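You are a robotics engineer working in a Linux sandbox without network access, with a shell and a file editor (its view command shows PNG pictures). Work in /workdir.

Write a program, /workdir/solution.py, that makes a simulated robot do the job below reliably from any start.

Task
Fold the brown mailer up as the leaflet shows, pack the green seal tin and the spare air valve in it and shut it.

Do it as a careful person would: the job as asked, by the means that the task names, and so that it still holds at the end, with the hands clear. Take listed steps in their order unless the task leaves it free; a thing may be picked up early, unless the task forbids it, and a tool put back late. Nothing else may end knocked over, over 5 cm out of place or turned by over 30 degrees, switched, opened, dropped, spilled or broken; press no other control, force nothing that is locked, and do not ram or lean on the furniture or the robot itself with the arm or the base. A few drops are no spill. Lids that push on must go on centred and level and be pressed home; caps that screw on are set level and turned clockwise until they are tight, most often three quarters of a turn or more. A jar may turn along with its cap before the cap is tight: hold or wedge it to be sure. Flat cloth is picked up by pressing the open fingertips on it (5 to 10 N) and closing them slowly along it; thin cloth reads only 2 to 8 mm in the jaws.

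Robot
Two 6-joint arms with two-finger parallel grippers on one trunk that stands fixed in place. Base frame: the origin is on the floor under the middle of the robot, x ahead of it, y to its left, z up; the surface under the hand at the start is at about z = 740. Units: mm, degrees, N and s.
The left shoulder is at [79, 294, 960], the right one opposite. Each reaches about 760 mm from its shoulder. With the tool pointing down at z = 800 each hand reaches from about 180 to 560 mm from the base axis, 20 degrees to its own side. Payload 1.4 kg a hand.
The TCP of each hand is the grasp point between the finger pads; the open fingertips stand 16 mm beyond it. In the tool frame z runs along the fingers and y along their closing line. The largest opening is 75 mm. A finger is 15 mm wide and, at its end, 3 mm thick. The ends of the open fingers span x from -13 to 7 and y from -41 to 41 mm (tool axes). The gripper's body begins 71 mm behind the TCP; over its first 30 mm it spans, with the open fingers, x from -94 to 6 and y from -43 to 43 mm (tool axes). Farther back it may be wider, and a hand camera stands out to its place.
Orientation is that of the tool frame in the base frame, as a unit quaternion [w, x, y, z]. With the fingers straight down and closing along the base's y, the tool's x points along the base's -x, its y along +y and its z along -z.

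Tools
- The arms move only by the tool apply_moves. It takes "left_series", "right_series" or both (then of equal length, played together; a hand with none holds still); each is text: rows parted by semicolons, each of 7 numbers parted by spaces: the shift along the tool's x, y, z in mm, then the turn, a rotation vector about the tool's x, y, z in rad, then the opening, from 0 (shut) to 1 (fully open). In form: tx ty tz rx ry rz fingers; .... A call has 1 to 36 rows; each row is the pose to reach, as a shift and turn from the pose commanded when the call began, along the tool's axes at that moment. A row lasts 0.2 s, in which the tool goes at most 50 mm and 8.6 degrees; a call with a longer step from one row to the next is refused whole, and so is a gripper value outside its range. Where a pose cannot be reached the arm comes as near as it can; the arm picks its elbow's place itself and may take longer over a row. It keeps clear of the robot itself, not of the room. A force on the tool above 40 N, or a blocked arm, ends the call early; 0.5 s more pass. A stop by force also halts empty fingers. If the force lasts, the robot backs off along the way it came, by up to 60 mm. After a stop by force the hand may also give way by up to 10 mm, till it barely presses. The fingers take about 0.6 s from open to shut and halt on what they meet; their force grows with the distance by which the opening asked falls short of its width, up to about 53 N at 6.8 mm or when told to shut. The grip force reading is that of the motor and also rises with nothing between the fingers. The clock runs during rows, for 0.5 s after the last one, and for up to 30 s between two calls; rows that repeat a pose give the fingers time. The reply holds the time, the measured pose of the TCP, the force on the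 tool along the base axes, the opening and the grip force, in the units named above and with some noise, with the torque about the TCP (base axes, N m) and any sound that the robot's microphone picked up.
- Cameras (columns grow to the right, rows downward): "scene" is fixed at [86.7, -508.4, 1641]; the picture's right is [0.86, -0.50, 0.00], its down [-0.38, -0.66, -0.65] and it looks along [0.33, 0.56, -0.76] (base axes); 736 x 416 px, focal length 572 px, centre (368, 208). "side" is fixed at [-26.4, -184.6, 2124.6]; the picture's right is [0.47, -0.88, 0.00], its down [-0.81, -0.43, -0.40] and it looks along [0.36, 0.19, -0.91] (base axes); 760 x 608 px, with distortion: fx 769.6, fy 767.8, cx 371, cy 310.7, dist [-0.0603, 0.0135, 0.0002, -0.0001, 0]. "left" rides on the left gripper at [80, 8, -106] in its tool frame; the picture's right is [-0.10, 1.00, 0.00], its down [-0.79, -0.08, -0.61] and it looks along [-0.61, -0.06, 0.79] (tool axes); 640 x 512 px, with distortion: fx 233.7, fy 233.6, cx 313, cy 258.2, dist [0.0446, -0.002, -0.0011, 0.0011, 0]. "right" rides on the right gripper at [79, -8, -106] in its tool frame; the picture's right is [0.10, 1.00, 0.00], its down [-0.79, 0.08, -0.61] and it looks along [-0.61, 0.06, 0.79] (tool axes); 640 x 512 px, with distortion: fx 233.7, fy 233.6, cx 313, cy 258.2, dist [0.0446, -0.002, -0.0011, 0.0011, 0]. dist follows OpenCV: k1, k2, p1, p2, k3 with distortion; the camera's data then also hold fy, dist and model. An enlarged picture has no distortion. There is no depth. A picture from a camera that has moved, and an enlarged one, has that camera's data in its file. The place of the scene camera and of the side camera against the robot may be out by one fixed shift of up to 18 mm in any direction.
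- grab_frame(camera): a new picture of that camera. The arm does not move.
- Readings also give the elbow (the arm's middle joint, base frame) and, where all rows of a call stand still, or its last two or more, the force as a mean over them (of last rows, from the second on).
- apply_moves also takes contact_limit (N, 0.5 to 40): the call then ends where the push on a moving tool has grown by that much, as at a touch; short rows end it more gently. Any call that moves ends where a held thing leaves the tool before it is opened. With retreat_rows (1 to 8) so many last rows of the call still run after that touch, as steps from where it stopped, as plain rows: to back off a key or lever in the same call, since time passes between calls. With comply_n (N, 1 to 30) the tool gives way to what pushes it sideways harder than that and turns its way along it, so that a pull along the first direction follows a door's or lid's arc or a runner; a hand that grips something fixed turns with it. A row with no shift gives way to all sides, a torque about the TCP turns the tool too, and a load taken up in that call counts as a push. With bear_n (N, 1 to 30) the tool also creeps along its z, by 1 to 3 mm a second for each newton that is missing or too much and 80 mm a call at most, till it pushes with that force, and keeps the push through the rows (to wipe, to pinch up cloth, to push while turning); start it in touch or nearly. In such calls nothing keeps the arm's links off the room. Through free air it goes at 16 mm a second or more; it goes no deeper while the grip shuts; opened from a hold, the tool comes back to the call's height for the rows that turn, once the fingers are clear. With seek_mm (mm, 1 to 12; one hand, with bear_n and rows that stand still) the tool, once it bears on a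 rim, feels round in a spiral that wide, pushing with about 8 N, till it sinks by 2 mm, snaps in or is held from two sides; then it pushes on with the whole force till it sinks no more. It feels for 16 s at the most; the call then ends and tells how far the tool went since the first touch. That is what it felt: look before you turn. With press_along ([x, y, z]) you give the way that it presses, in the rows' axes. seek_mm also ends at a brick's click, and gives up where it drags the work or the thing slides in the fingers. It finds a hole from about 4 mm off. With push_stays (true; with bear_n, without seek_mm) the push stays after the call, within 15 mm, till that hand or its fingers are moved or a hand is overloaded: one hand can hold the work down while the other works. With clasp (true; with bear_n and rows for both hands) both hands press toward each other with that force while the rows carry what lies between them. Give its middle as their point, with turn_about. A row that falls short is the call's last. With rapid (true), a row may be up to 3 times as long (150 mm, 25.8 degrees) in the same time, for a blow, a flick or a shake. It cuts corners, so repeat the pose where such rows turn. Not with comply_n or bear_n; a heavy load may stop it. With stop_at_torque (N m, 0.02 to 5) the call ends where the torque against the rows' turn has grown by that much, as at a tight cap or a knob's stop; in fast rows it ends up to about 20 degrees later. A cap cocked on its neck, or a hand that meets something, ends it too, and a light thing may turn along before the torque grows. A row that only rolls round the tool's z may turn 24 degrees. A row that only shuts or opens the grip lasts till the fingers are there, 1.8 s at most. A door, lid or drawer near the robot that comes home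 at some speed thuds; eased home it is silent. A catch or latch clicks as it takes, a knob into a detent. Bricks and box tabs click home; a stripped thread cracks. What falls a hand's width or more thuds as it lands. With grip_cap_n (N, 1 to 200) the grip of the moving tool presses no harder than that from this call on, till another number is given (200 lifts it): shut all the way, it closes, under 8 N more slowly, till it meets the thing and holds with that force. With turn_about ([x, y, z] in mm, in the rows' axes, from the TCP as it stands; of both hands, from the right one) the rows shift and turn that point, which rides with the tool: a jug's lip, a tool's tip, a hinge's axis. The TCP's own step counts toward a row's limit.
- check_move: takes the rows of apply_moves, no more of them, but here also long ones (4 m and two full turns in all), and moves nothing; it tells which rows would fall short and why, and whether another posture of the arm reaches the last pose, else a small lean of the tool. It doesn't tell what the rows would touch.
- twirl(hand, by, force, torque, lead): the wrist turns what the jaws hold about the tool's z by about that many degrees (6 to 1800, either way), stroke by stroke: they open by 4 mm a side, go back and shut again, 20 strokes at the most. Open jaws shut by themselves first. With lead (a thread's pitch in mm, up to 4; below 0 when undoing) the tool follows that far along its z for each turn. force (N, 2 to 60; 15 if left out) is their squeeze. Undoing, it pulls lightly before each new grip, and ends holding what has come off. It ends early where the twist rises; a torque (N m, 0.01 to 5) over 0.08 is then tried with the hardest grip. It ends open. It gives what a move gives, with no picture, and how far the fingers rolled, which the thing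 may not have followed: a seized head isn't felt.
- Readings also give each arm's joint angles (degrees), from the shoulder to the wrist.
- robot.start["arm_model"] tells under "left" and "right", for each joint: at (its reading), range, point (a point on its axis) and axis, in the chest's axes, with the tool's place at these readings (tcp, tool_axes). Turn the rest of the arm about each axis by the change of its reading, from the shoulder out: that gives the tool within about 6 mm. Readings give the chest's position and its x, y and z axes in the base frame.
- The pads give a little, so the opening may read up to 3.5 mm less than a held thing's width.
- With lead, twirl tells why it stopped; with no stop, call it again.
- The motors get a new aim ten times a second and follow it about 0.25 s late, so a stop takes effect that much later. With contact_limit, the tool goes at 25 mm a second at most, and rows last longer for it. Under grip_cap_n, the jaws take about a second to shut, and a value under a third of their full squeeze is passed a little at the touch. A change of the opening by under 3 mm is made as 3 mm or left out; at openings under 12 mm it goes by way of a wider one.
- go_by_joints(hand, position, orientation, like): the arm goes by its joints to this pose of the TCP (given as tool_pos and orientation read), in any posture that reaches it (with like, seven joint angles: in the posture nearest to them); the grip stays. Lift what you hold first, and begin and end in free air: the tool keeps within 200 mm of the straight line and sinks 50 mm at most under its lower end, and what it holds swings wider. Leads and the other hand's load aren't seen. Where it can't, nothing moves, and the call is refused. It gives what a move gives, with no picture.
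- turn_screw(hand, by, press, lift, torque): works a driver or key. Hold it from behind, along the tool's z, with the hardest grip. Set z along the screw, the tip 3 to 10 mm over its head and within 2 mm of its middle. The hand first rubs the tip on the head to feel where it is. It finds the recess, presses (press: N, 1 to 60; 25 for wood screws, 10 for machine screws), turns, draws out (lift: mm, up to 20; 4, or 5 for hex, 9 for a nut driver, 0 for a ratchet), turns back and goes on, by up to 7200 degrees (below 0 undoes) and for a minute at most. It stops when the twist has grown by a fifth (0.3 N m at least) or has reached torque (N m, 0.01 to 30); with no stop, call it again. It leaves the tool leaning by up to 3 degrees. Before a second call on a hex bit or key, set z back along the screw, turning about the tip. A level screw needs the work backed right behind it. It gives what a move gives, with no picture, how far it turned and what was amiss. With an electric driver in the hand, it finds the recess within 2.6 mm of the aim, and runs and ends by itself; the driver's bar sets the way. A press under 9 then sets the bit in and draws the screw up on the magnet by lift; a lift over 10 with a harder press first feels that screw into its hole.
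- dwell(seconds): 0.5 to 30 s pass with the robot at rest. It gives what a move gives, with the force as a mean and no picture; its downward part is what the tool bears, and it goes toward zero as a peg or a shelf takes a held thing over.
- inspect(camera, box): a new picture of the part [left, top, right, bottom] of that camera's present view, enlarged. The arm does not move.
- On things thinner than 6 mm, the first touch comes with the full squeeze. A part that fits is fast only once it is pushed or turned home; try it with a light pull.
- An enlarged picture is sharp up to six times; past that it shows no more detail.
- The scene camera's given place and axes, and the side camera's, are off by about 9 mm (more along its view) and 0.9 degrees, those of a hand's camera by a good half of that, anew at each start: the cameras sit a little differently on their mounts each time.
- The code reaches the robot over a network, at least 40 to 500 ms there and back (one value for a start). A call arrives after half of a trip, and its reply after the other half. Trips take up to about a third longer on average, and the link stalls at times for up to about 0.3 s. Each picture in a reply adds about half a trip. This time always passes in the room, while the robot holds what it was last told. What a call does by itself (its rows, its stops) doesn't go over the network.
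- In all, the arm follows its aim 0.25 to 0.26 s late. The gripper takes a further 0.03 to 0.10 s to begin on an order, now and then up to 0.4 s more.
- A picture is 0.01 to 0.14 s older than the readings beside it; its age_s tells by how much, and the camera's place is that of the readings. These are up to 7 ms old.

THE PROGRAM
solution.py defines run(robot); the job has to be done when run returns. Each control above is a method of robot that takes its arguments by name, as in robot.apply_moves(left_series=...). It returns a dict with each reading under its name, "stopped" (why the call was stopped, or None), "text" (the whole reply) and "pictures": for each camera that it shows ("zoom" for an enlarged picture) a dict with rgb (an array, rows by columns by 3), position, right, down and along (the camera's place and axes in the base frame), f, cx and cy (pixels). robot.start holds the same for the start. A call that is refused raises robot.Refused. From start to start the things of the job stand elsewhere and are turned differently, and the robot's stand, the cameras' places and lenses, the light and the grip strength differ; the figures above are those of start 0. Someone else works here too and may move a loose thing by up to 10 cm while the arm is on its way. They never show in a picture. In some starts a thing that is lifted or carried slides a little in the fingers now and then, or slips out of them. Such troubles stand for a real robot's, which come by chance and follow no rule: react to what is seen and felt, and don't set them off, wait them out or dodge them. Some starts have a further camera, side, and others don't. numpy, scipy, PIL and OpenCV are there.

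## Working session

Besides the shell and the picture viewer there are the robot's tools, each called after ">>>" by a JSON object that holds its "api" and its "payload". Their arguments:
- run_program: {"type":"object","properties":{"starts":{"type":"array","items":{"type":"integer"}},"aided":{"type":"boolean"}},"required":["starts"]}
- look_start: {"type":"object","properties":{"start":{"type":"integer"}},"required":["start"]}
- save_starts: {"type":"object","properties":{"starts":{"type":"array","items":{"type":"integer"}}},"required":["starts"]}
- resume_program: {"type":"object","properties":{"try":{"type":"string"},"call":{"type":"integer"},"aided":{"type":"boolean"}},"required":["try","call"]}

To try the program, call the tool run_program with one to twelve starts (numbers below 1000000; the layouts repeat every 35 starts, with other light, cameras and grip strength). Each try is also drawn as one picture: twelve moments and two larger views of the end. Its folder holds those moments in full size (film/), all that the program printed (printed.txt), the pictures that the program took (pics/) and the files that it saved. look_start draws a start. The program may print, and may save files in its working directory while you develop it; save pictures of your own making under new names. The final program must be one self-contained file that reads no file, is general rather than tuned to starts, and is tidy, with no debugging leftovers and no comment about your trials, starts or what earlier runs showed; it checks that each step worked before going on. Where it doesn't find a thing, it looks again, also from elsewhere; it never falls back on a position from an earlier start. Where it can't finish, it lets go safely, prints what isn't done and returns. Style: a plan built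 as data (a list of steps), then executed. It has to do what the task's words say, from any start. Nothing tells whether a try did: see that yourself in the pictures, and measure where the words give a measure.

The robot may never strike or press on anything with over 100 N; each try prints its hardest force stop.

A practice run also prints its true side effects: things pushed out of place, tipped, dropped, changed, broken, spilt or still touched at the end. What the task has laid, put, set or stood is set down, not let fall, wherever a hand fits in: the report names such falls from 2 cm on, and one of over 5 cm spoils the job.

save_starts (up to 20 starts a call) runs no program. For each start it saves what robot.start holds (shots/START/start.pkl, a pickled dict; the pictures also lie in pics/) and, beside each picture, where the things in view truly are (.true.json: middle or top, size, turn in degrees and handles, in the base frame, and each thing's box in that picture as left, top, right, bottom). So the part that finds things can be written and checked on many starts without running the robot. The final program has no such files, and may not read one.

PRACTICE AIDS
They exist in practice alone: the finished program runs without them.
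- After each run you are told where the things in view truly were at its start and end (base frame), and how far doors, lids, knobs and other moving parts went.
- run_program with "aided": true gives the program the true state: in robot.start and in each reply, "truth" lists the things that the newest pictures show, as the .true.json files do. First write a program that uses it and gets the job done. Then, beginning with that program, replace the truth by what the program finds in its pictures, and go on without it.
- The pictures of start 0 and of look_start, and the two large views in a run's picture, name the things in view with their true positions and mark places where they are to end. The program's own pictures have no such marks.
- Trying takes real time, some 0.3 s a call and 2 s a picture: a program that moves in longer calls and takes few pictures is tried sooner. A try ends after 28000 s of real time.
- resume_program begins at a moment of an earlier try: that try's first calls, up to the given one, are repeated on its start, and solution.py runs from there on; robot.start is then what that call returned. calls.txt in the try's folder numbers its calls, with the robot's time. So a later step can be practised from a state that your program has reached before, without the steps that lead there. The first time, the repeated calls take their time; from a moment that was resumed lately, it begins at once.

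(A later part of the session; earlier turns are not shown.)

```bash
cd /workdir && sed -n 371,720p lib/h_job.py
```

```text
        middle, parts = self.mailer.point(BLANK_MIDDLE), np.linspace(0, 1, 9)
        tracks = {hand: [middle + part * shift + 95 * level((part - 0.5) * angle - 90 * SIDE[hand]) for part in parts] for hand in HANDS}
        axes = {hand: self.slider(hand, track[0], track[-1]) for hand, track in tracks.items()}
        if any(each is None for each in axes.values()):
            track = [middle + 80 * unit(shift) + part * shift for part in parts]
            hand = LEFT if track[4][1] > 0 else RIGHT
            tracks, axes = {hand: track}, {hand: self.slider(hand, track[0], track[-1])}
            require(axes[hand] is not None, "the blank is out of reach")

        def at(hand, point, height, push=(0, 0, 0)):
            return Pose(point + height * UP, axes[hand], 0, push=push)

        self.move({hand: at(hand, track[0], 30) for hand, track in tracks.items()}, step=35, swing=True)
        self.move({hand: [at(hand, track[0], 12), at(hand, track[0], 4, -8 * UP)]
                   + [at(hand, b, 4, 6 * unit(b - a) - 8 * UP) for a, b in zip(track, track[1:])] + [at(hand, track[-1], 4, -4 * UP)]
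                   for hand, track in tracks.items()}, step=7)
        self.move({hand: at(hand, track[-1], 35) for hand, track in tracks.items()}, step=15)

    def turn_blank(self):
        """Slides and turns the blank till it lies before the robot with its lid to the right."""
        m, goal, share = self.mailer, Mailer(self.stations["blank"]), 0.55
        self.find_blank()
        for _ in range(14):
            rest = wrap(goal.place[2] - m.place[2])
            shift = (self.pivot() if abs(rest) > 25 else goal.point(BLANK_MIDDLE)) - m.point(BLANK_MIDDLE)
            if np.linalg.norm(shift) < 20 and abs(rest) < 6:
                return
            if shift[1] < -60:
                shift[0] = min(shift[0], 0)
            distance, yaw = np.linalg.norm(shift), m.place[2]
            angle = np.clip(rest / share, -66, 66) if distance < 60 else 0
            self.stroke_blank(shift * min(1.2, 130 / distance), angle)
            self.find_blank()
            if abs(angle) > 15:
                share = np.clip(wrap(m.place[2] - yaw) / angle, 0.25, 0.9)
        raise Failed("the blank does not follow the fingers")

    def raise_back(self):
        """Pins the back wall and turns the rest of the blank up about its crease."""
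        m, body = self.mailer, self.body
        m.tipped = True
        self.watch(*HANDS)
        self.locate("back")
        self.move({LEFT: lifter(m, -119, 60 + 165 * sin(m.angles["back"])), RIGHT: back_pin(m, 50)}, step=40, swing=True)
        self.move({RIGHT: [back_pin(m, 14), back_pin(m, 3, 4)]}, step=6)
        self.move({RIGHT: back_pin(m, 3, 16)}, step=3)
        for pitch in (-3, 2, -7) * 4:
            self.locate("back")
            if m.angles["back"] < 2.5:
                self.pry_front_edge(pitch)
            elif self.scoop_front_edge():
                break
        else:
            raise Failed("the blank's front edge does not come up")

        def sweep(angle, force=3):
            return lifter_on_arc(m, angle, np.interp(angle, (90, 135), (85, 66)),
                                 np.interp(angle, (60, 90, 135), (52, 35, 12)), along=force, lean=15)

        self.move({LEFT: [lifter_on_arc(m, 45, 105, 55, along=2, lean=15), lifter_on_arc(m, 65, 88, 52, along=2, lean=15)]}, step=12)
        self.move({LEFT: [sweep(angle) for angle in np.linspace(90, 133, 4)]}, step=15)
        body.wait(3)
        self.move({LEFT: [sweep(angle, 0) for angle in np.linspace(130, 70, 4)] + [lifter(m, -100, 120, 20)]}, step=20)
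        self.move({LEFT: lifter(m, -180, 150, 10), RIGHT: [back_pin(m, 25), back_pin(m, 130, y=150, lean=25)]}, step=25)
        m.angles["back"] = 78
        self.watch(*HANDS)
        self.locate("back")
        require(m.angles["back"] > 55, "the base does not stay up")

    def pry_front_edge(self, pitch):
        """Lifts the front edge by the fingertip's friction, so that it stays a little off the table."""
        m = self.mailer
        self.move({LEFT: [lifter(m, -121, 10, pitch), lifter(m, -121, -2, pitch, press=2)]}, step=6)
        floor = m.local(self.body.pose(LEFT).tip)[2]
        self.move({LEFT: [lifter(m, -113, floor - 2, pitch, 3, 4), lifter(m, -113, floor - 3, pitch, 8, 6)]}, step=3)
        self.move({LEFT: lifter_on_arc(m, 2, pitch=pitch, radial=8, floor=floor)}, step=3)
        self.move({LEFT: [lifter_on_arc(m, angle, pitch=pitch + more, radial=force, floor=floor)
                          for angle, more, force in ((10, 6, 8), (20, 17, 7.5), (32, 29, 7))]}, step=6)
        self.move({LEFT: [lifter_on_arc(m, 16, pitch=10, radial=4, floor=floor), lifter_on_arc(m, 12, 182, floor=floor)]}, step=12)
        self.floor = floor

    def scoop_front_edge(self):
        m, floor = self.mailer, self.floor
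        self.move({LEFT: [lifter(m, -121, 8), lifter(m, -119, floor + 1.5)]}, step=8)
        self.move({LEFT: [lifter(m, -110, floor + 1.5, 0, 4), lifter_on_arc(m, 6, 163, 10, 4, floor=floor),
                          lifter_on_arc(m, 14, 156, 30, 3, floor=floor)]}, step=5)
        self.move({LEFT: lifter_on_arc(m, 28, 135, 48, along=2, lean=10, floor=floor)}, step=12)
        m.angles["back"] = 25
        self.locate("back")
        if m.angles["back"] < 18:
            self.move({LEFT: lifter_on_arc(m, 20, 190, 10)}, step=15)
        return m.angles["back"] >= 18

    def raise_front(self):
        """Takes the front wall, brings the base down under it and creases it."""
        m, hand = self.mailer, RIGHT
        self.watch(*HANDS)
        self.locate("back")

        def grip(angle, tipped=0, **more):
            return front_grip(m, hand, angle, tipped=tipped, **more)

        tipped = m.angles["back"]
        self.move({hand: grip(tipped, tipped, gap=50, up=100)}, step=25, swing=True)
        self.move({hand: grip(tipped, tipped, gap=50)}, step=20)
        self.body.settle(hand)
        self.move({hand: grip(tipped, tipped, gap=0)}, hold=3, grip_cap_n=FULL_GRIP)
        require(1 < self.body.gap(hand) < 5, "the front wall is not in the jaws")
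        self.move({hand: [grip(90 - 4 * part, tipped * part) for part in np.linspace(1, 0, 7)[1:]]}, step=15)
        m.tipped = False
        self.move({hand: [grip(angle, press=4) for angle in (100, 112, 124, 138)]}, step=10)
        self.body.wait(8)
        self.move({hand: [grip(angle, press=2) for angle in (120, 100)] + [grip(HELD_FRONT, press=6)]}, step=15)
        m.angles.update(front=HELD_FRONT, back=62)
        self.locate("back")
        self.attach(hand)
        self.carry(LEFT, 30)

    def fold_ears(self, hand):
        m = self.mailer
        self.present(hand)

        def front(angle, radius=37, height=36, force=0):
            return ear_pusher(m, hand, -1, angle, np.interp(angle, (0, 90), (12, 0)), 0, radius, height, force)

        def back_from_behind(angle):
            forward = np.interp(angle, (0, 60), (10, 25))
            return ear_pusher(m, hand, 1, angle, forward, -95, 22 + 6 * sin(angle), 22 + 10 * sin(angle), 3.5)

        def back(angle, radius=31, force=0):
            return ear_pusher(m, hand, 1, angle, np.interp(angle, (20, 90), (38, 21)), 9, radius, 28, force)

        self.move({hand: front(-25, height=90)}, step=35, swing=True)
        self.move({hand: [front(-25)] + [front(angle, force=2) for angle in range(0, 161, 20)]}, step=12)
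        self.body.wait(4)
        self.move({hand: [front(130), front(100), front(65), front(55, 70, 70)]}, step=20)
        m.angles[hand + " front ear"] = 87
        self.follow()
        self.move({hand: [leaning(m, hand, (x, y, 22), 48, 10, -90) for x, y in ((185, 20), (170, 92), (112, 92))]}, step=20)
        self.move({hand: [back_from_behind(angle) for angle in range(0, 91, 18)]}, step=12)
        self.follow()
        self.move({hand: [leaning(m, hand, (165, 15, 40), 48, 30, -95), leaning(m, hand, (150, 48, 30), 48, 38, 5)]
                   + [back(angle, force=2.5) for angle in range(22, 163, 20)]}, step=12)
        self.body.wait(3)
        self.move({hand: [back(130, 37), back(100, 37), back(75, 37), leaning(m, hand, (150, 10, 60), 48, 25, 10)]}, step=20)
        m.angles.update({hand + " back ear": 87, "back": 66})
        self.watch(hand)
        self.locate("back")

    def square_walls(self, hand):
        """Pinches both ears of one side and draws them down, which holds the front and back walls upright together."""
        m, other = self.mailer, OTHER[hand]
        self.present(hand)
        back = m.angles["back"]
        self.move({hand: ear_grip(m, hand, 24, 42, 26, back=back, off=90)}, step=30, swing=True)
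        self.move({hand: ear_grip(m, hand, 24, 26, 26, back=back)}, step=12)
        self.body.settle(hand)
        self.move({hand: ear_grip(m, hand, 24, 26, back=back)}, hold=6, grip_cap_n=10)
        require(1 < self.body.gap(hand) < 5, "the back ear is not in the jaws")
        self.move({hand: [ear_grip(m, hand, 24, 26, back=angle, press=3) for angle in np.linspace(back, 94, 4)[1:]]}, step=5)
        upright = self.body.aimed(other).turned(m.point(FRONT_CREASE), about(m.axes[:, 0], m.angles["front"] - 91), push=(0, 0, -9))
        self.move({hand: ear_grip(m, hand, 24, 26, 20), other: upright}, hold=2, grip_cap_n=FULL_GRIP)
        m.angles.update(front=91, back=82)
        self.move({hand: ear_grip(m, hand, 12, 27, 20)}, step=8)
        self.body.settle(hand)
        self.move({hand: ear_grip(m, hand, 12, 27)}, hold=6, grip_cap_n=10)
        self.move({hand: [ear_grip(m, hand, 12, 22, press=3), ear_grip(m, hand, 12, 15, press=7)]}, step=2)
        self.move({hand: ear_grip(m, hand, 12, 15, press=7)}, hold=3, grip_cap_n=FULL_GRIP)
        m.angles["back"] = 91
        self.release_front(91)
        self.attach(hand)
        self.watch(other)
        self.locate("back")
        require(m.angles["back"] > 85, "the back wall is not upright")

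    def raise_side(self, hand):
        """Lifts the box to get a fingertip under the side flap, and pushes the flap upright."""
        m, other = self.mailer, OTHER[hand]
        held = self.body.aimed(other)
        self.move({hand: straddle(m, hand, 250, 70, 52), other: held.moved(42 * UP)}, step=30, swing=True)
        self.move({hand: straddle(m, hand, 240, 12, 52)}, step=15)
        self.body.settle(hand)
        self.move({hand: straddle(m, hand, 200, 12, 52)}, step=10)
        self.move({hand: side_raiser(m, hand, 11, 52, 0, 1), other: held.moved(10 * UP)}, step=7)
        self.move({hand: side_raiser(m, hand, 15, 52, 0, 1), other: held}, step=3)
        self.move({hand: [side_raiser(m, hand, *row) for row in SIDE_RAISING]}, step=10)

    def roll_side(self, hand):
        """Rolls the inner wall over the ears and down."""
        m = self.mailer
        self.move({hand: [side_roller(m, hand, *row) for row in SIDE_ROLLING]}, step=7)
        m.angles.update({hand + " outer": 89, hand + " top": 70, hand + " inner": 30, hand + " front ear": 89, hand + " back ear": 89})
        self.locate()
        for row in SIDE_SETTING:
            self.move({hand: side_roller(m, hand, *row)}, step=4)

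    def click_side(self, hand):
        """Squeezes the inner wall against the outer one and strokes it down till its tab clicks."""
        m, clicks = self.mailer, self.body.clicks

        def grip(height, gap=0, press=0):
            return side_grip(m, hand, height, gap, press, 30, -12)

        self.move({hand: grip(28, 22)}, step=4)
        for squeeze in (12, 18, 25):
            self.move({hand: grip(28)}, step=3, hold=3, grip_cap_n=FULL_GRIP)
            self.move({hand: grip(28)}, step=3, hold=3, grip_cap_n=squeeze)
            for height, press in ((26, 8), (24, 14)):
                if self.body.clicks == clicks:
                    self.move({hand: grip(height, press=press)}, step=2, hold=1)
            if self.body.clicks > clicks:
                self.move({hand: grip(30, 30)}, step=5, hold=2, grip_cap_n=FULL_GRIP)
                m.angles.update({hand + " outer": 90, hand + " top": 85, hand + " inner": 95, "front": 88, "back": 90})
                self.locked.append(hand)
                return
            self.move({hand: grip(28, 20)}, step=3, hold=2, grip_cap_n=FULL_GRIP)
        self.move({hand: [side_roller(m, hand, *row[:4], 0) for row in SIDE_SETTING[::-1] + SIDE_ROLLING[3:]]
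                   + [straddle(m, hand, 70, 90, 45, 70), straddle(m, hand, 130, 115, 48, 70)]}, step=7)
        m.angles.update({hand + " outer": 55, hand + " top": 45, hand + " inner": 65})
        raise Failed("the side wall's tab has not clicked")

    def lock_side(self, hand):
        other = OTHER[hand]
        self.present(hand)
        self.raise_side(hand)
        self.roll_side(hand)
        self.click_side(hand)
        if len(self.locked) == 1:
            held = self.holder
            self.hold_side(hand, near=True)
            held, self.holder = self.holder, held
            self.release_side(other)
            self.holder = held
            self.watch(other)
            self.locate()
        else:
            self.move({hand: self.body.aimed(hand).moved(self.mailer.axes @ (0, -42, 75))}, step=20)
            self.carry("wings")
            self.release_side(other)

    def hold_lid(self, hand):
        """Pinches lid and flap together at their crease, and leans on the box through them."""
        m = self.mailer
        self.bring("wings")
        self.locate("lid")
        self.move({hand: lid_grip(m, hand, 0, 50, 100, 45, 36)}, step=30, swing=True)
        self.move({hand: lid_grip(m, hand, 0, -8, 55, 35, 36)}, step=15)
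        self.body.settle(hand)
        self.move({hand: lid_grip(m, hand, 0, -8, 55, 35, 0)}, hold=3, grip_cap_n=FULL_GRIP)
        require(1 < self.body.gap(hand) < 5, "the lid is not in the jaws")
        self.move({hand: lid_grip(m, hand, 0, -8, 55, 35, press=7)}, step=5)
        self.attach(hand)

    def fold_wing(self, hand):
        m, other = self.mailer, OTHER[hand]
        self.hold_lid(other)
        self.move({hand: wing_pusher(m, hand, 0, 90, 20)}, step=30, swing=True)
        self.follow()
        self.move({hand: wing_pusher(m, hand, 0, behind=20)}, step=15)
        self.move({hand: [wing_pusher(m, hand, angle, force=3) for angle in range(0, 161, 20)]}, step=10)
        self.body.wait(5)
        self.move({hand: [wing_pusher(m, hand, angle) for angle in (130, 100, 70)] + [wing_pusher(m, hand, 50, 80)]}, step=15)
        self.follow()
        self.holder = None
        self.move({other: lid_grip(m, other, 0, -8, 55, 35)}, step=5)
        self.move({other: lid_grip(m, other, 0, -8, 55, 35, 30)}, hold=2)
        self.move({other: [lid_grip(m, other, 0, 50, 100, 45), lid_grip(m, other, 0, 40, 170, 45)]}, step=25)
        m.angles[hand + " wing"] = 90
        self.watch(*HANDS)
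        self.locate(hand + " wing")
        require(m.angles[hand + " wing"] > 84, "the wing springs back too far")

    def fold_flap(self, hand):
        m = self.mailer
        self.bring("flap")
        self.locate("lid", "flap")

        def grip(angle, gap=None, press=0, up=24, x=30):
            return lid_grip(m, hand, angle, up, x, 30, gap, press)

        start = max(m.angles["flap"], 0)
        self.move({hand: grip(start, 36, up=65, x=70)}, step=30, swing=True)
        self.move({hand: grip(start, 36)}, step=15)
        self.body.settle(hand)
        self.move({hand: grip(start, 0)}, hold=3, grip_cap_n=FULL_GRIP)
        require(1 < self.body.gap(hand) < 5, "the flap is not in the jaws")
        self.move({hand: [grip(angle, press=8) for angle in np.linspace(start, 80, 5)]}, step=10)
        self.body.wait(3)
        self.move({hand: [grip(65, press=4), grip(50, press=2)]}, step=10)
        self.move({hand: grip(50, 24)}, hold=2)
        self.move({hand: grip(50, up=80, x=62)}, step=20)
        m.angles["flap"] = 46
        self.watch(hand)
        self.locate("lid", "flap")
        require(m.angles["flap"] > 30, "the flap springs back too far")

    def tuck_flap(self, hand):
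        """Wedges lid and flap in the jaws, and swings them down till the flap is behind the front wall."""
        m, body = self.mailer, self.body
        self.watch(*HANDS)
        self.locate("lid", "flap")
        lid, flap = m.angles["lid"], m.angles["flap"]
        self.move({hand: roof_grip(m, hand, lid, flap, 44, above=25)}, step=25, swing=True)
        self.move({hand: roof_grip(m, hand, lid, flap, 44, above=4)}, step=10)
        body.settle(hand)
        self.move({hand: [roof_grip(m, hand, max(lid, row[0]), *row[1:], press=4)
                          for row in ((2, 68, 46), (4, 88, 48), (8, 105, 44), (14, 120))]}, step=6)
        self.move({hand: body.aimed(hand).moved(gap=body.gap(hand) - 4, push=(0, 0, -4))}, hold=2)
        m.angles.update(lid=26, flap=120)
        self.locate("lid", "flap")
        pose, hinge = body.pose(hand), m.point(LID_CREASE)
        self.move({hand: [pose.turned(hinge, about(m.axes[:, 0], angle - m.angles["lid"]), push=(0, 0, -3))
                          for angle in np.linspace(m.angles["lid"], 72, 7)[1:]]}, step=6)
        self.move({hand: body.pose(hand).moved(gap=60)}, hold=2)
        self.move({hand: body.aimed(hand).moved(55 * UP)}, step=15)
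        m.angles.update(lid=72, flap=102)
        self.watch(hand)
        self.locate("lid", "flap")
        require(m.angles["lid"] > 60 and m.angles["flap"] > 90, "the flap is not behind the front wall")

    def press_lid(self, hand):
        m = self.mailer
        self.watch(*HANDS)
        self.locate("lid")

        def at(height, press=0):
            return m.tool(hand, (0, -25, height), (-0.4, 0.2, -1), (1, -1, 0), 0, (0, 0, -press))

        self.move({hand: at(125)}, step=25, swing=True)
        self.move({hand: [at(68, 2), at(64, 5)]}, step=6, hold=2)
        self.move({hand: at(130)}, step=15)
        m.angles.update(lid=90, flap=89)
        self.watch(hand)
        self.body.wait(3)
        self.locate("lid")
        require(m.angles["lid"] > 86, "the lid does not stay shut")
```

```bash
cd /workdir && cat lib/d_*.py lib/e_*.py lib/g_*.py lib/dev.py
```

```text
# ---------------------------------------------------------------- the mailer
# Its frame: origin on the table under the middle of the base, x to its right, y toward the lid.

BOARD = 3.0
BACK_CREASE, FRONT_CREASE, LID_CREASE = vec(0, 51.5, 1.5), vec(0, -51.5, 1.5), vec(0, 51.5, 62.5)
BLANK_MIDDLE, BLANK_RADIUS = vec(0, 35, 0), 240.0
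CAMERA_SPREAD = vec(0.8, 0.8, 0.8, 0.25, 0.25, 0.25)


def blank_panels():
    """Name -> (parent, point on the crease, axis of folding up, outline in the flat blank)."""
    def both(half):
        return half + [(-x, y) for x, y in half[::-1]]

    panels = {
        "base": (None, (0, 51.5), (-1, 0), both([(93.3, -51.5), (93.3, 51.5)])),
        "front": ("base", (0, -51.5), (-1, 0), both([(4, -103), (9, -107), (10.7, -112.8), (91, -112.8), (91, -51.5)])),
        "back": ("base", (0, 51.5), (1, 0), both([(91, 51.5), (91, 113.4)])),
        "lid": ("back", (0, 112.5), (1, 0), both([(83, 112.5), (83, 213.6)])),
        "flap": ("lid", (0, 212), (1, 0), both([(77.8, 212), (77.8, 249), (75.3, 258.6), (67.8, 265.8), (58, 268.4)])),
    }
    ear = [(90, 55.2), (134.5, 55.2), (138, 58.7), (138, 95.2), (113.6, 109.3), (90, 110.8)]
    wing = [(82, 116.5), (91.5, 117.6), (101, 120.7), (110, 127.4), (121, 139.3), (134.6, 158.8), (134.6, 188.5), (82, 207.3)]
    for hand, s in SIDE.items():
        for name, parent, hinge, outline in (
                ("front ear", "front", 90, [(x, -y) for x, y in ear]),
                ("back ear", "back", 90, ear),
                ("wing", "lid", 82, wing),
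                ("outer", "base", 93.3, [(93.3, -53.2), (155, -53.2), (155, 53.2), (93.3, 53.2)]),
                ("top", hand + " outer", 154.4, [(154.4, -48.8), (161.1, -48.8), (161.1, 48.8), (154.4, 48.8)]),
                ("inner", hand + " top", 161.1, [(161.1, -48.6), (221, -46.1), (221, 46.1), (161.1, 48.6)])):
            panels[f"{hand} {name}"] = parent, (s * hinge, 0), (0, -s), [(s * x, y) for x, y in outline]
    return panels


def panel_rim(outline, step=5.0):
    """Rows of point and tangent round both faces of a panel."""
    corners = np.c_[vec(*outline), np.zeros(len(outline))]
    rows = [np.r_[a + f * (b - a), unit(b - a)] for a, b in zip(corners, np.roll(corners, -1, 0))
            for f in np.linspace(0, 1, max(1, int(np.linalg.norm(b - a) / step)), endpoint=False)]
    return np.array([rows + vec(0, 0, z, 0, 0, 0) for z in (-BOARD / 2, BOARD / 2)])


PANELS = blank_panels()
RIMS = {name: panel_rim(panel[3]) for name, panel in PANELS.items()}


class Mailer:
    """Where the mailer lies and how far each crease is folded. While tipped, it lies on its back wall."""

    def __init__(self, place, angles=None, tipped=False):
        self.place, self.tipped = vec(*place), tipped
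        self.angles = {**dict.fromkeys(PANELS, 0.0), **(angles or {})}

    def changed(self, values, names=()):
        return Mailer(values[:3], {**self.angles, **dict(zip(names, values[3:]))}, self.tipped)

    @property
    def axes(self):
        return about(UP, self.place[2])

    def point(self, local):
        return vec(*self.place[:2], TABLE) + self.axes @ local

    def local(self, point):
        return (point - self.point((0, 0, 0))) @ self.axes

    def tool(self, hand, point, along, camera, gap=None, push=(0, 0, 0), of=TIP):
        """A tool pose from the fingertip's place, the fingers' direction and the camera's side; mirrored for the left."""
        mirror = vec(SIDE[hand], 1, 1)
        axes = self.axes @ frame(mirror * along, mirror * camera)
        return Pose(self.point(mirror * point), axes, gap, of, self.axes @ (mirror * push))

    def rims(self):
        """For each panel, the points and tangents round its faces in the base frame."""
        frames, rims = {None: (self.axes, self.point((0, 0, BOARD / 2)))}, []
        angles = {**self.angles, "base": self.angles["back"] * self.tipped}
        for name, (parent, hinge, axis, _) in PANELS.items():
            (R, p), hinge, fold = frames[parent], vec(*hinge, 0), about((*axis, 0), angles[name])
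            R, p = frames[name] = R @ fold, p + R @ (hinge - fold @ hinge)
            rims.append(np.concatenate([p + RIMS[name][..., :3] @ R.T, RIMS[name][..., 3:] @ R.T], -1))
        return rims

    def outline(self):
        rows = np.concatenate([rim.reshape(-1, 6) for rim in self.rims()])
        return rows[:, :3], rows[:, 3:]

    def silhouette(self, shape, project):
        mask, rims = np.zeros(shape, np.uint8), self.rims()
        pixels = np.int32(np.round(8 * project(np.concatenate([rim.reshape(-1, 6)[:, :3] for rim in rims]))))
        for faces in np.split(pixels, np.cumsum([2 * rim.shape[1] for rim in rims])[:-1]):
            cv2.fillConvexPoly(mask, cv2.convexHull(faces), 1, shift=3)
        return mask

    def agreement(self, views):
        return sum(float((view.evidence * self.silhouette(view.card.shape, view.project)).sum()) for view in views)


def match_blank(evidence, yaws):
    """The flat blank that best explains a map of the table, and which share of it is seen."""
    half, best = int((BLANK_RADIUS + 90) / CELL), (-np.inf, None)
    padded = np.pad(np.float32(evidence), half)
    for yaw in yaws:
        inside = Mailer((0, 0, yaw)).silhouette((2 * half + 1,) * 2, lambda points: points[:, :2] / CELL + half)
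        template = np.float32(2.0 * inside - cv2.dilate(inside, np.ones((21, 21))))
        _, score, _, (column, row) = cv2.minMaxLoc(cv2.matchTemplate(padded, template, cv2.TM_CCORR))
        if score / inside.sum() > best[0]:
            best = score / inside.sum(), Mailer((MAP_X[column], MAP_Y[row], wrap(yaw)))
    return best[1], best[0]


def find_edges(view, mailer, place, reach):
    """Which outline points lie on the silhouette, with their outward normals and where the picture has them."""
    uv, normals = view.normals(*mailer.outline(), place)
    mask = mailer.silhouette(view.card.shape, lambda points: view.project(points, place))
    index, uv, normals = np.tile(np.arange(len(uv)), 2), np.r_[uv, uv], np.r_[normals, -normals]
    free = (sample(mask, uv + 1.8 * normals) < 0.1) & (sample(mask, uv + 5 * normals) < 0.1)
    index, uv, normals = index[free], uv[free], normals[free]
    offsets = np.arange(-reach - 3, reach + 3.1, 0.5)
    spots = uv[:, None] + normals[:, None] * offsets[:, None]
    warmth, tint, light = (sample(image, spots) for image in (view.warmth, view.tint, view.light))
    background = (tint[:, 12:] < -0.06) | ((tint[:, 12:] < 0.05) & (light[:, 12:] > 110))
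    contrast = (warmth[:, 5:-7] - warmth[:, 7:-5]) * (tint[:, 2:-10] > 0.07) * background
    shift, found = peaks(contrast * np.exp(-(offsets[6:-6] / reach) ** 2 / 2), offsets[6:-6], 4)
    return index[found], normals[found], (uv + normals * shift[:, None])[found]


def fit_camera(view, mailer):
    """The camera's true place against the mailer, with its information; None where the edges don't fit."""
    change, points = np.zeros(6), mailer.outline()[0]
    for reach in (22, 13, 7, 4, 3):
        index, normals, seen = find_edges(view, mailer, displaced(view.place, change), reach)
        if len(index) < 60:
            return None

        def residuals(x):
            return ((view.project(points[index], displaced(view.place, x)) - seen) * normals).sum(1)

        change, information = refine(residuals, change, 0, vec(30, 30, 30, 10, 10, 10), reach / 6)
    return (displaced(view.place, change), information) if np.median(abs(residuals(change))) < 0.5 else None


def fit_mailer(views, guess, loose):
    """The mailer as the pictures show it. The loose creases may be far from the guess, the others a little."""
    names = [*loose, *(name for name, angle in guess.angles.items() if angle and name not in loose)]
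    x = np.r_[guess.place, [guess.angles[name] for name in names]]
    spread = np.r_[15, 15, 8, np.full(len(loose), 30), np.full(len(names) - len(loose), 4)]
    start = x.copy()
    for scale in (0.5, 0.25, 0.1):
        for i in range(3 + len(loose)):
            trials = [x + step * scale * spread[i] * np.eye(len(x))[i] for step in (0, -1, 1, -2, 2, -3, 3, -4, 4)]
            x = max(trials, key=lambda y: guess.changed(y, names).agreement(views) - 15 * np.sum(((y - start) / spread) ** 2))
    count = len(x)
    start, x = (np.r_[y, np.zeros(6 * len(views))] for y in (start, x))
    spread = np.r_[spread, np.tile(CAMERA_SPREAD, len(views))]
    for reach in (10, 6, 4, 3):
        def places(y):
            return [displaced(view.place, change) for view, change in zip(views, y[count:].reshape(-1, 6))]

        edges = [find_edges(view, guess.changed(x, names), place, reach) for view, place in zip(views, places(x))]

        def residuals(y):
            points = guess.changed(y, names).outline()[0]
            return np.concatenate([((view.project(points[index], place) - seen) * normals).sum(1) / 3
                                   for view, place, (index, normals, seen) in zip(views, places(y), edges)])

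        require(sum(len(index) for index, _, _ in edges) > 50, "the mailer is not in view")
        x, information = refine(residuals, x, start, spread, reach / 6, 2)
    mailer = guess.changed(x, names)
    masks = [mailer.silhouette(view.card.shape, lambda p: view.project(p, place)) > 0 for view, place in zip(views, places(x))]
    wrong, right = (sum(getattr(view, kind)[mask].sum() for view, mask in zip(views, masks)) for kind in ("table", "card"))
    mailer.misfit, mailer.sigma, mailer.changes = wrong / (right + 1), dict(zip(names, np.sqrt(np.diag(np.linalg.inv(information)))[3:])), x[count:].reshape(-1, 6)
    return mailer


# ---------------------------------------------------------------- the hands' cameras

class Eyes:
    """Takes pictures with the hands' cameras and calibrates the arms on the flat blank."""

    def __init__(self, body):
        self.body = body
        self.nominal = {}
        self.sightings = []

    def grab(self, camera):
        return View(self.body.robot.grab_frame(camera=camera)["pictures"][camera])

    def look(self, hand):
        """A picture whose camera stands where the calibration puts it, with the motor angles."""
        view, arm = self.grab(hand), self.body.arms[hand]
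        place, axes = view.place
        if hand not in self.nominal:
            p, R = self.body.reading(hand)
            self.nominal[hand] = R.T @ (place - p), R.T @ axes
        R = axes @ self.nominal[hand][1].T
        view.q = arm.solve(place - R @ self.nominal[hand][0], R)
        view.place = self.camera(hand, view.q)
        return view

    def camera(self, hand, q, calibration=None):
        arm = self.body.arms[hand]
        p, R = arm.true_pose(q, calibration)
        offset, axes = displaced(self.nominal[hand], arm.mount)
        return p + R @ offset, R @ axes

    def find_mount(self, hand, view):
        mount = fit_mount(view, self.nominal[hand], self.body.gap(hand))
        if mount is not None:
            self.body.arms[hand].mount = mount
            view.place = self.camera(hand, view.q)
        return mount is not None

    def sight_blank(self, hand, view, blank):
        """Adds one picture of the flat blank to the calibration, and corrects the blank's place."""
        evidence, = view.from_above(BOARD, 1.0 * view.card - view.table)
        apparent, share = match_blank(evidence, blank.place[2] + np.arange(-14, 15, 2))
        fit = fit_camera(view, apparent) if share > 0.2 else None
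        if fit is not None:
            (p, R), information = fit
            spread = np.linalg.inv(information) + np.diag(vec(0.5, 0.5, 0.5, 0.15, 0.15, 0.15) ** 2)
            weight = np.linalg.cholesky(np.linalg.inv(spread)).T
            self.sightings.append((hand, view.q, apparent.local(p), apparent.axes.T @ R, weight))
            self.calibrate(blank)

    def misses(self, x):
        """For each sighting, how far these calibrations and this place of the blank miss it, in its own spreads."""
        count, rows = len(CALIBRATION_SPREAD), []
        blank = Mailer(x[2 * count:])
        for hand, q, place, axes, weight in self.sightings:
            p, R = self.camera(hand, q, x[count * HANDS.index(hand):][:count])
            rows.append(weight @ np.r_[p - blank.point(place), np.degrees(rotvec(R @ (blank.axes @ axes).T))])
        return np.array(rows)

    def calibrate(self, blank):
        left, right = (self.body.arms[hand] for hand in HANDS)
        x = np.r_[left.calibration, right.calibration, blank.place]
        spread = 3 * np.r_[CALIBRATION_SPREAD, CALIBRATION_SPREAD, 50, 50, 20]
        x, _ = refine(lambda y: self.misses(y).ravel() / 3, x, np.r_[0 * x[:-3], blank.place], spread, 1.0)
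        left.calibration, right.calibration, blank.place = np.split(x, [len(CALIBRATION_SPREAD), len(x) - 3])
        self.miss = np.sqrt((self.misses(x) ** 2).mean(1))


# ---------------------------------------------------------------- where to work

STAND_FRONT, STAND_TOP = 150, 930
HAND_BALLS = vec((80, 0, -122, 20), (-75, 40, -65, 25), (-75, -40, -65, 25), (-15, 40, -65, 22), (-15, -40, -65, 22), (0, 0, 5, 12))
WALLS_UP = {"front": 90, "back": 60}
BOXED = {"front": 90, "back": 90, **{f"{hand} {part}": 90 for hand in HANDS for part in ("front ear", "back ear", "outer", "top", "inner")}}


def blank_poses(m):
    return {LEFT: [lifter(m, -119, 0), lifter(m, -180, 150, 10), lifter_on_arc(m, 45, 105, 55, lean=15), lifter_on_arc(m, 133, 66, 12, lean=15)],
            RIGHT: [back_pin(m, 3), back_pin(m, 130, y=150, lean=25), front_grip(m, RIGHT, 80, up=100, tipped=80), front_grip(m, RIGHT, 138)]}


def holding_poses(m, hand):
    return [front_grip(m, hand, 91), front_grip(m, hand, 78), side_grip(m, hand, 36), ear_grip(m, RIGHT, 12, 15)][:3 + (hand == RIGHT)]


def side_poses(m, hand):
    return [leaning(m, hand, (170, 92, 22), 48, 10, -90), leaning(m, hand, (150, 48, 30), 48, 38, 5),
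            ear_pusher(m, hand, -1, 0, 12, 0, 37, 36), ear_pusher(m, hand, -1, 140, 0, 0, 37, 36), ear_pusher(m, hand, 1, 145, 21, 9, 31, 28),
            straddle(m, hand, 250, 70, 52), straddle(m, hand, 240, 14, 52), side_raiser(m, hand, 88, 48, 40), side_grip(m, hand, 100, 30, y=-56)]


def wing_poses(m, hand):
    return [wing_pusher(m, hand, 0, 90, 20), wing_pusher(m, hand, 0), wing_pusher(m, hand, 160), lid_grip(m, hand, 0, -8, 55, 35),
            lid_grip(m, hand, 0, 50, 100, 45), packer(m, hand, 30, -30, 92), packer(m, hand, 30, -11, 11)]


# Name -> (the place wished for, the least distance from the table's edge, the mailer's shape, the hands' farthest poses).
STATIONS = {
    "blank": ((410, -45, 183), 85, {}, blank_poses),
    LEFT: ((415, -130, -89), 80, WALLS_UP, lambda m: {LEFT: side_poses(m, LEFT), RIGHT: holding_poses(m, RIGHT)}),
    RIGHT: ((415, -5, -90), 80, WALLS_UP, lambda m: {RIGHT: side_poses(m, RIGHT) + [ear_grip(m, RIGHT, 24, 42, off=90, back=66)], LEFT: holding_poses(m, LEFT)}),
    "wings": ((415, -5, -89), 80, BOXED, lambda m: {hand: wing_poses(m, hand) for hand in HANDS}),
    "flap": ((435, -35, -108), 80, BOXED,
             lambda m: {RIGHT: [lid_grip(m, RIGHT, 80, 24, 30, 30), roof_grip(m, RIGHT, 0, 46, 44, above=25)]}),
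}


class Room:
    """What the arms have to mind: the table's edge, the leaflet, the robot's stand and their own limits."""

    def __init__(self, arms, edge, corner, facing):
        self.arms, self.edge, self.corner = arms, edge, corner
        self.leaflet_axes = about(UP, facing) @ about((0, 1, 0), LEAFLET_LEAN)

    def leaflet_gap(self, points):
        depth, along, up = ((points - self.corner) @ self.leaflet_axes).T
        return np.linalg.norm([np.minimum(depth, 0), np.minimum(along, 0), np.maximum(up - LEAFLET_HEIGHT, 0)], axis=0) - np.maximum(
            np.minimum(depth, along), 0)

    def clearance(self, hand, pose):
        """Millimetres that the hand and wrist have to spare at this pose; a degree in a joint counts for 2.5."""
        arm = self.arms[hand]
        q = arm.solve(pose.p, pose.R)
        (_, _, forearm, wrist), _ = arm.chain(q)
        housing = wrist - 60 * (level(q[0]) * cos(q[1:4].sum()) - UP * sin(q[1:4].sum()))
        balls = np.r_[pose.p + HAND_BALLS[:, :3] @ pose.R.T, [wrist, housing, forearm]]
        radii = np.r_[HAND_BALLS[:, 3], 30, 35, 42]
        stand = np.maximum(balls[:, 0] - STAND_FRONT, balls[:, 2] - STAND_TOP) + 10
        joints = 2.5 * min((q - JOINT_LOW).min(), (JOINT_HIGH - q).min())
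        stretch = 2 * (UPPER_ARM + FOREARM) * (1 - cos((q[2] - ELBOW_BEND) / 2))
        return min(joints, stretch, (np.minimum(self.leaflet_gap(balls), stand) - radii).min())

    def spare(self, name, place):
        """The clearances of the mailer and the hands when it stands here for the work of this station."""
        _, inset, angles, poses = STATIONS[name]
        m = Mailer(place, angles)
        hands = [self.clearance(hand, pose) for hand, each in poses(m).items() for pose in each]
        return vec(*hands, self.leaflet_gap(m.outline()[0]).min() + 10, 40 + 2 * (place[0] - self.edge - inset))

    def station(self, name):
        """The place nearest to the wished one that leaves enough to spare."""
        wish = vec(*STATIONS[name][0])

        def shortfalls(place):
            return np.r_[np.maximum(40 - self.spare(name, place), 0), (place - wish) * (0.15, 0.08, 0.5)]

        starts = [wish + (x, y, yaw) for x in (0, -45) for y in (0, -110, 45) for yaw in (0, 6)]
        start = min(starts, key=lambda place: np.linalg.norm(shortfalls(place)))
        return least_squares(shortfalls, start, x_scale=(20, 20, 4), max_nfev=12).x




# ---------------------------------------------------------------- development only
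import pickle, base64, inspect, time, traceback
np.set_printoptions(precision=1, suppress=True, linewidth=200)
TN = {'front wall': 'front', 'back wall': 'back', 'tuck flap': 'flap', 'green seal tin': 'tin', 'spare air valve': 'valve'}
def short(n):
    n = n.replace('brown mailer ', '')
    return TN.get(n, n.replace(' wall top', ' top').replace(' lid wing', ' wing').replace(' wall', ''))
def abbr(n): return ''.join(w[0] for w in n.split()).upper() if ' ' in n else n
class Spy:
    """wraps the robot: counts calls, keeps the truth, says when rows fall short"""
    def __init__(s, robot, calls=0):
        s.r = robot; s.start = robot.start; s.Refused = robot.Refused; s.truth = {}; s.when = {}; s.calls = calls; s.grabs = 0; s.clock = 0; s.keep(robot.start)
    def keep(s, r):
        for t in r.get('truth') or []: s.truth[short(t['name'])] = t; s.when[short(t['name'])] = s.calls
        s.clock = r.get('clock', s.clock)
        return r
    def __getattr__(s, name):
        def call(**kw):
            s.calls += 1; s.grabs += name == 'grab_frame'
            r = s.keep(getattr(s.r, name)(**kw))
            if r.get('stopped'): log('   STOP', caller(), r['stopped'][:110])
            if name == 'apply_moves' and 'short' in r['text']: log('   SHORT', caller(), [l for l in r['text'].split('\n') if 'short' in l][0][:160])
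            for l in r.get('text', '').split('\n'):
                if 'heard' in l.lower(): log('   HEAR', caller(), l[:100])
            return r
        return call
    def fresh(s, n): return s.when.get(n, -99) >= s.calls - 2
    def angles(s): return {n: t['now'] for n, t in s.truth.items() if n in PANELS and s.fresh(n)}
    def place(s, tipped):
        if tipped:
            t = s.truth['back']; yaw = heading(t['axis']); return vec(*(vec(*t['pivot']) - 51.5 * level(yaw + 90))[:2], yaw)
        t = s.truth['brown mailer']; return vec(*t['centre'][:2], t['yaw'])
SPY = None; LOG = []; RECORDS = []
def log(*a):
    LOG.append(f'{SPY.calls:4d} {SPY.clock:4.0f} ' + ' '.join(str(x) for x in a)); open('log.txt', 'w').write('\n'.join(LOG) + '\n')
def caller():
    f = inspect.currentframe().f_back
    while f:
        if isinstance(f.f_locals.get('self'), Job) and f.f_code.co_name not in ('locate', 'watch'): return f'{f.f_code.co_name}:{f.f_lineno}'
        f = f.f_back
_rows = Body.rows
def rows_checked(self, paths, step, swing):
    rows = _rows(self, paths, step, swing)
    for h, row in rows.items():
        Q = np.array([q for q, *_ in row]); sl = np.minimum(Q - JOINT_LOW, JOINT_HIGH - Q)
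        if sl.min() < 0: log('   LIMIT', caller(), h, 'joint', sl.min(0).argmin() + 1, Q[sl.min(1).argmin()])
    return rows
Body.rows = rows_checked
_look = Eyes.look
def look_noted(self, hand):
    v = _look(self, hand); v.call, v.hand = SPY.grabs, hand; return v
Eyes.look = look_noted
_fit = fit_mailer
def fit_mailer(views, guess, loose, *more):
    rec = dict(where=caller(), views=[(v.call, v.hand, v.place, v.q) for v in views], guess=flat(guess), loose=loose, more=more, holder=JOB.holder)
    import copy; rec = copy.deepcopy(rec); RECORDS.append(rec); t0 = time.process_time()
    if SPY.truth: rec.update(place=SPY.place(guess.tipped), angles=SPY.angles(), tilt=SPY.truth['brown mailer']['tilt'], z=SPY.truth['brown mailer']['centre'][2])
    pickle.dump(RECORDS, open('locates.pkl', 'wb'))
    try: m = _fit(views, guess, loose, *more)
    except Failed as e:
        if not (SPY.truth and CRUTCH): raise
        log('   FITFAIL', e); m = Mailer(guess.place, guess.angles, guess.tipped); m.misfit = 9
    if not SPY.truth:
        log(' loc', rec['where'], m.place, ' '.join(f'{abbr(n)}={m.angles[n]:.0f}' for n in loose), f'mis {m.misfit:.2f}'); return m
    d = m.place - rec['place']; d[2] = wrap(d[2]); A = rec['angles']
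    bad = np.linalg.norm(d[:2]) > 14 or abs(d[2]) > 4 or any(abs(m.angles[n] - A[n]) > 8 for n in loose if n in A) or m.misfit > 0.12
    log(' loc', rec['where'], rec['place'].round().astype(int), 'err', d, ' '.join(f'{abbr(n)}={a:.0f}' + (f'({m.angles[n] - a:+.0f})' if n in loose or abs(m.angles[n] - a) > 8 else '') for n, a in A.items() if n in loose or abs(a) > 3),
        f'tilt {rec["tilt"]}' if rec['tilt'] > 2 and not guess.tipped else '', f'mis {m.misfit:.2f} {time.process_time() - t0:.1f}s', 'BAD' if bad else '')
    if CRUTCH:
        m.angles.update({n: a for n, a in A.items() if abs(m.angles[n] - a) > 8})
    return m
_find = Job.find
def find_noted(self, name):
    r = _find(self, name)
    if name in SPY.truth: t = SPY.truth[name]; log(' find', name, t['centre'][:2], 'err', r[0] - t['centre'][:2], f"{wrap(2 * (r[1] - t['yaw'])) / 2:.0f}" if name == VALVE else '')
    else: log(' find', name, r[0], round(r[1]))
    return r
Job.find = find_noted
def flat(o):
    if isinstance(o, (Job, Body, Arm, Eyes, Mailer, Pose, Room)): return ('obj', type(o).__name__, {k: flat(v) for k, v in o.__dict__.items() if k not in ('robot', 'move') and not (k == 'arms' and isinstance(o, Room)) and not (k == 'body' and isinstance(o, Eyes))})
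    if isinstance(o, dict): return {k: flat(v) for k, v in o.items() if k not in ('pictures', 'truth')}
    return o
def unflat(o):
    if isinstance(o, tuple) and len(o) == 3 and isinstance(o[0], str) and o[0] == 'obj':
        c = globals()[o[1]]; x = c.__new__(c); x.__dict__.update({k: unflat(v) for k, v in o[2].items()}); return x
    if isinstance(o, dict): return {k: unflat(v) for k, v in o.items()}
    return o
def checkpoint(name):
    pickle.dump((SPY.calls, flat(JOB)), open(f'ck_{name}.pkl', 'wb'))
def begin(robot):
    global SPY, JOB
    if STATE:
        calls, state = min((pickle.loads(base64.b64decode(s)) for s in STATE), key=lambda s: sum(np.abs(vec(*s[1][2]['body'][2]['reply'][h + '_tool_pos']) - robot.start[h + '_tool_pos']).sum() for h in HANDS) + abs(s[1][2]['body'][2]['reply']['clock'] - robot.start['clock'])); SPY = Spy(robot, calls); JOB = unflat(state)
        for o, fresh in ((JOB, Job(SPY)),):
            for k, v in fresh.__dict__.items(): o.__dict__.setdefault(k, v)
            for h in HANDS:
                for k, v in fresh.body.arms[h].__dict__.items(): o.body.arms[h].__dict__.setdefault(k, v)
            for k, v in fresh.body.__dict__.items(): o.body.__dict__.setdefault(k, v)
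        JOB.body.robot = SPY; JOB.eyes.body = JOB.body; JOB.move = JOB.body.move
        if JOB.room: JOB.room.arms = JOB.body.arms; JOB.stations = {n: JOB.room.station(n) for n in STATIONS}
    else:
        SPY = Spy(robot); JOB = Job(SPY)
    return JOB
TRACE = set()
_move = Body.move
def move_traced(self, paths, *a, **k):
    _move(self, paths, *a, **k); c = caller()
    if c and c.split(':')[0] in TRACE and inspect.currentframe().f_back.f_code.co_name != 'settle':
        if TRACE_PIC: SPY.grab_frame(camera=TRACE_PIC)
        st(c, *TRACE_NAMES)
Body.move = move_traced; TRACE_PIC = None; TRACE_NAMES = ()
_print = print
def print(*a):
    _print(*a); log('PRINT', *a)
def run(robot):
    job = begin(robot)
    for number, step in list(enumerate(PLAN))[FIRST:LAST]:
        checkpoint(number); log(f'== {number} {step.name}')
        try: ok = carry_out(step, job, robot.Refused)
        except Exception: print(traceback.format_exc()[-700:]); return
        if not ok: print('NOT DONE', number, step.name); return
        if number == 0: log(' miss', job.eyes.miss, 'room', job.room.edge, job.room.corner, heading(job.room.leaflet_axes[:, 1]) - 90, [p.round().astype(int).tolist() for p in job.stations.values()], 'blank', job.mailer.place, SPY.place(False) if SPY.truth else '', job.seen, [SPY.truth.get('leaflet', {}).get(k) for k in ('centre', 'yaw')])
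    checkpoint(min(LAST, len(PLAN))); print('DONE', f'{SPY.clock:.0f}s')
def st(tag, *names, pic=None):
    b, m = JOB.body, JOB.mailer
    if pic: SPY.grab_frame(camera=pic)
    F = lambda h: (vec(*b.reply[h + '_wrist_force']) @ m.axes).round().astype(int)
    log(f'   {tag}:', *[f"{h[0]} {m.local(b.pose(h).tip).round().astype(int)} F{F(h)} g{b.gap(h):.0f}" for h in HANDS], *[f"{abbr(n)}={SPY.truth[n]['now']:.0f}" for n in names if n in SPY.truth],
        *([m.local(vec(*SPY.truth['brown mailer']['centre'])).round(), f"{wrap(SPY.truth['brown mailer']['yaw'] - m.place[2]):.0f} tilt {SPY.truth['brown mailer']['tilt']}"] if pic else []))
SIDEN = lambda h: (h + ' outer', h + ' top', h + ' inner', h + ' front ear', h + ' back ear', 'front', 'back')
```

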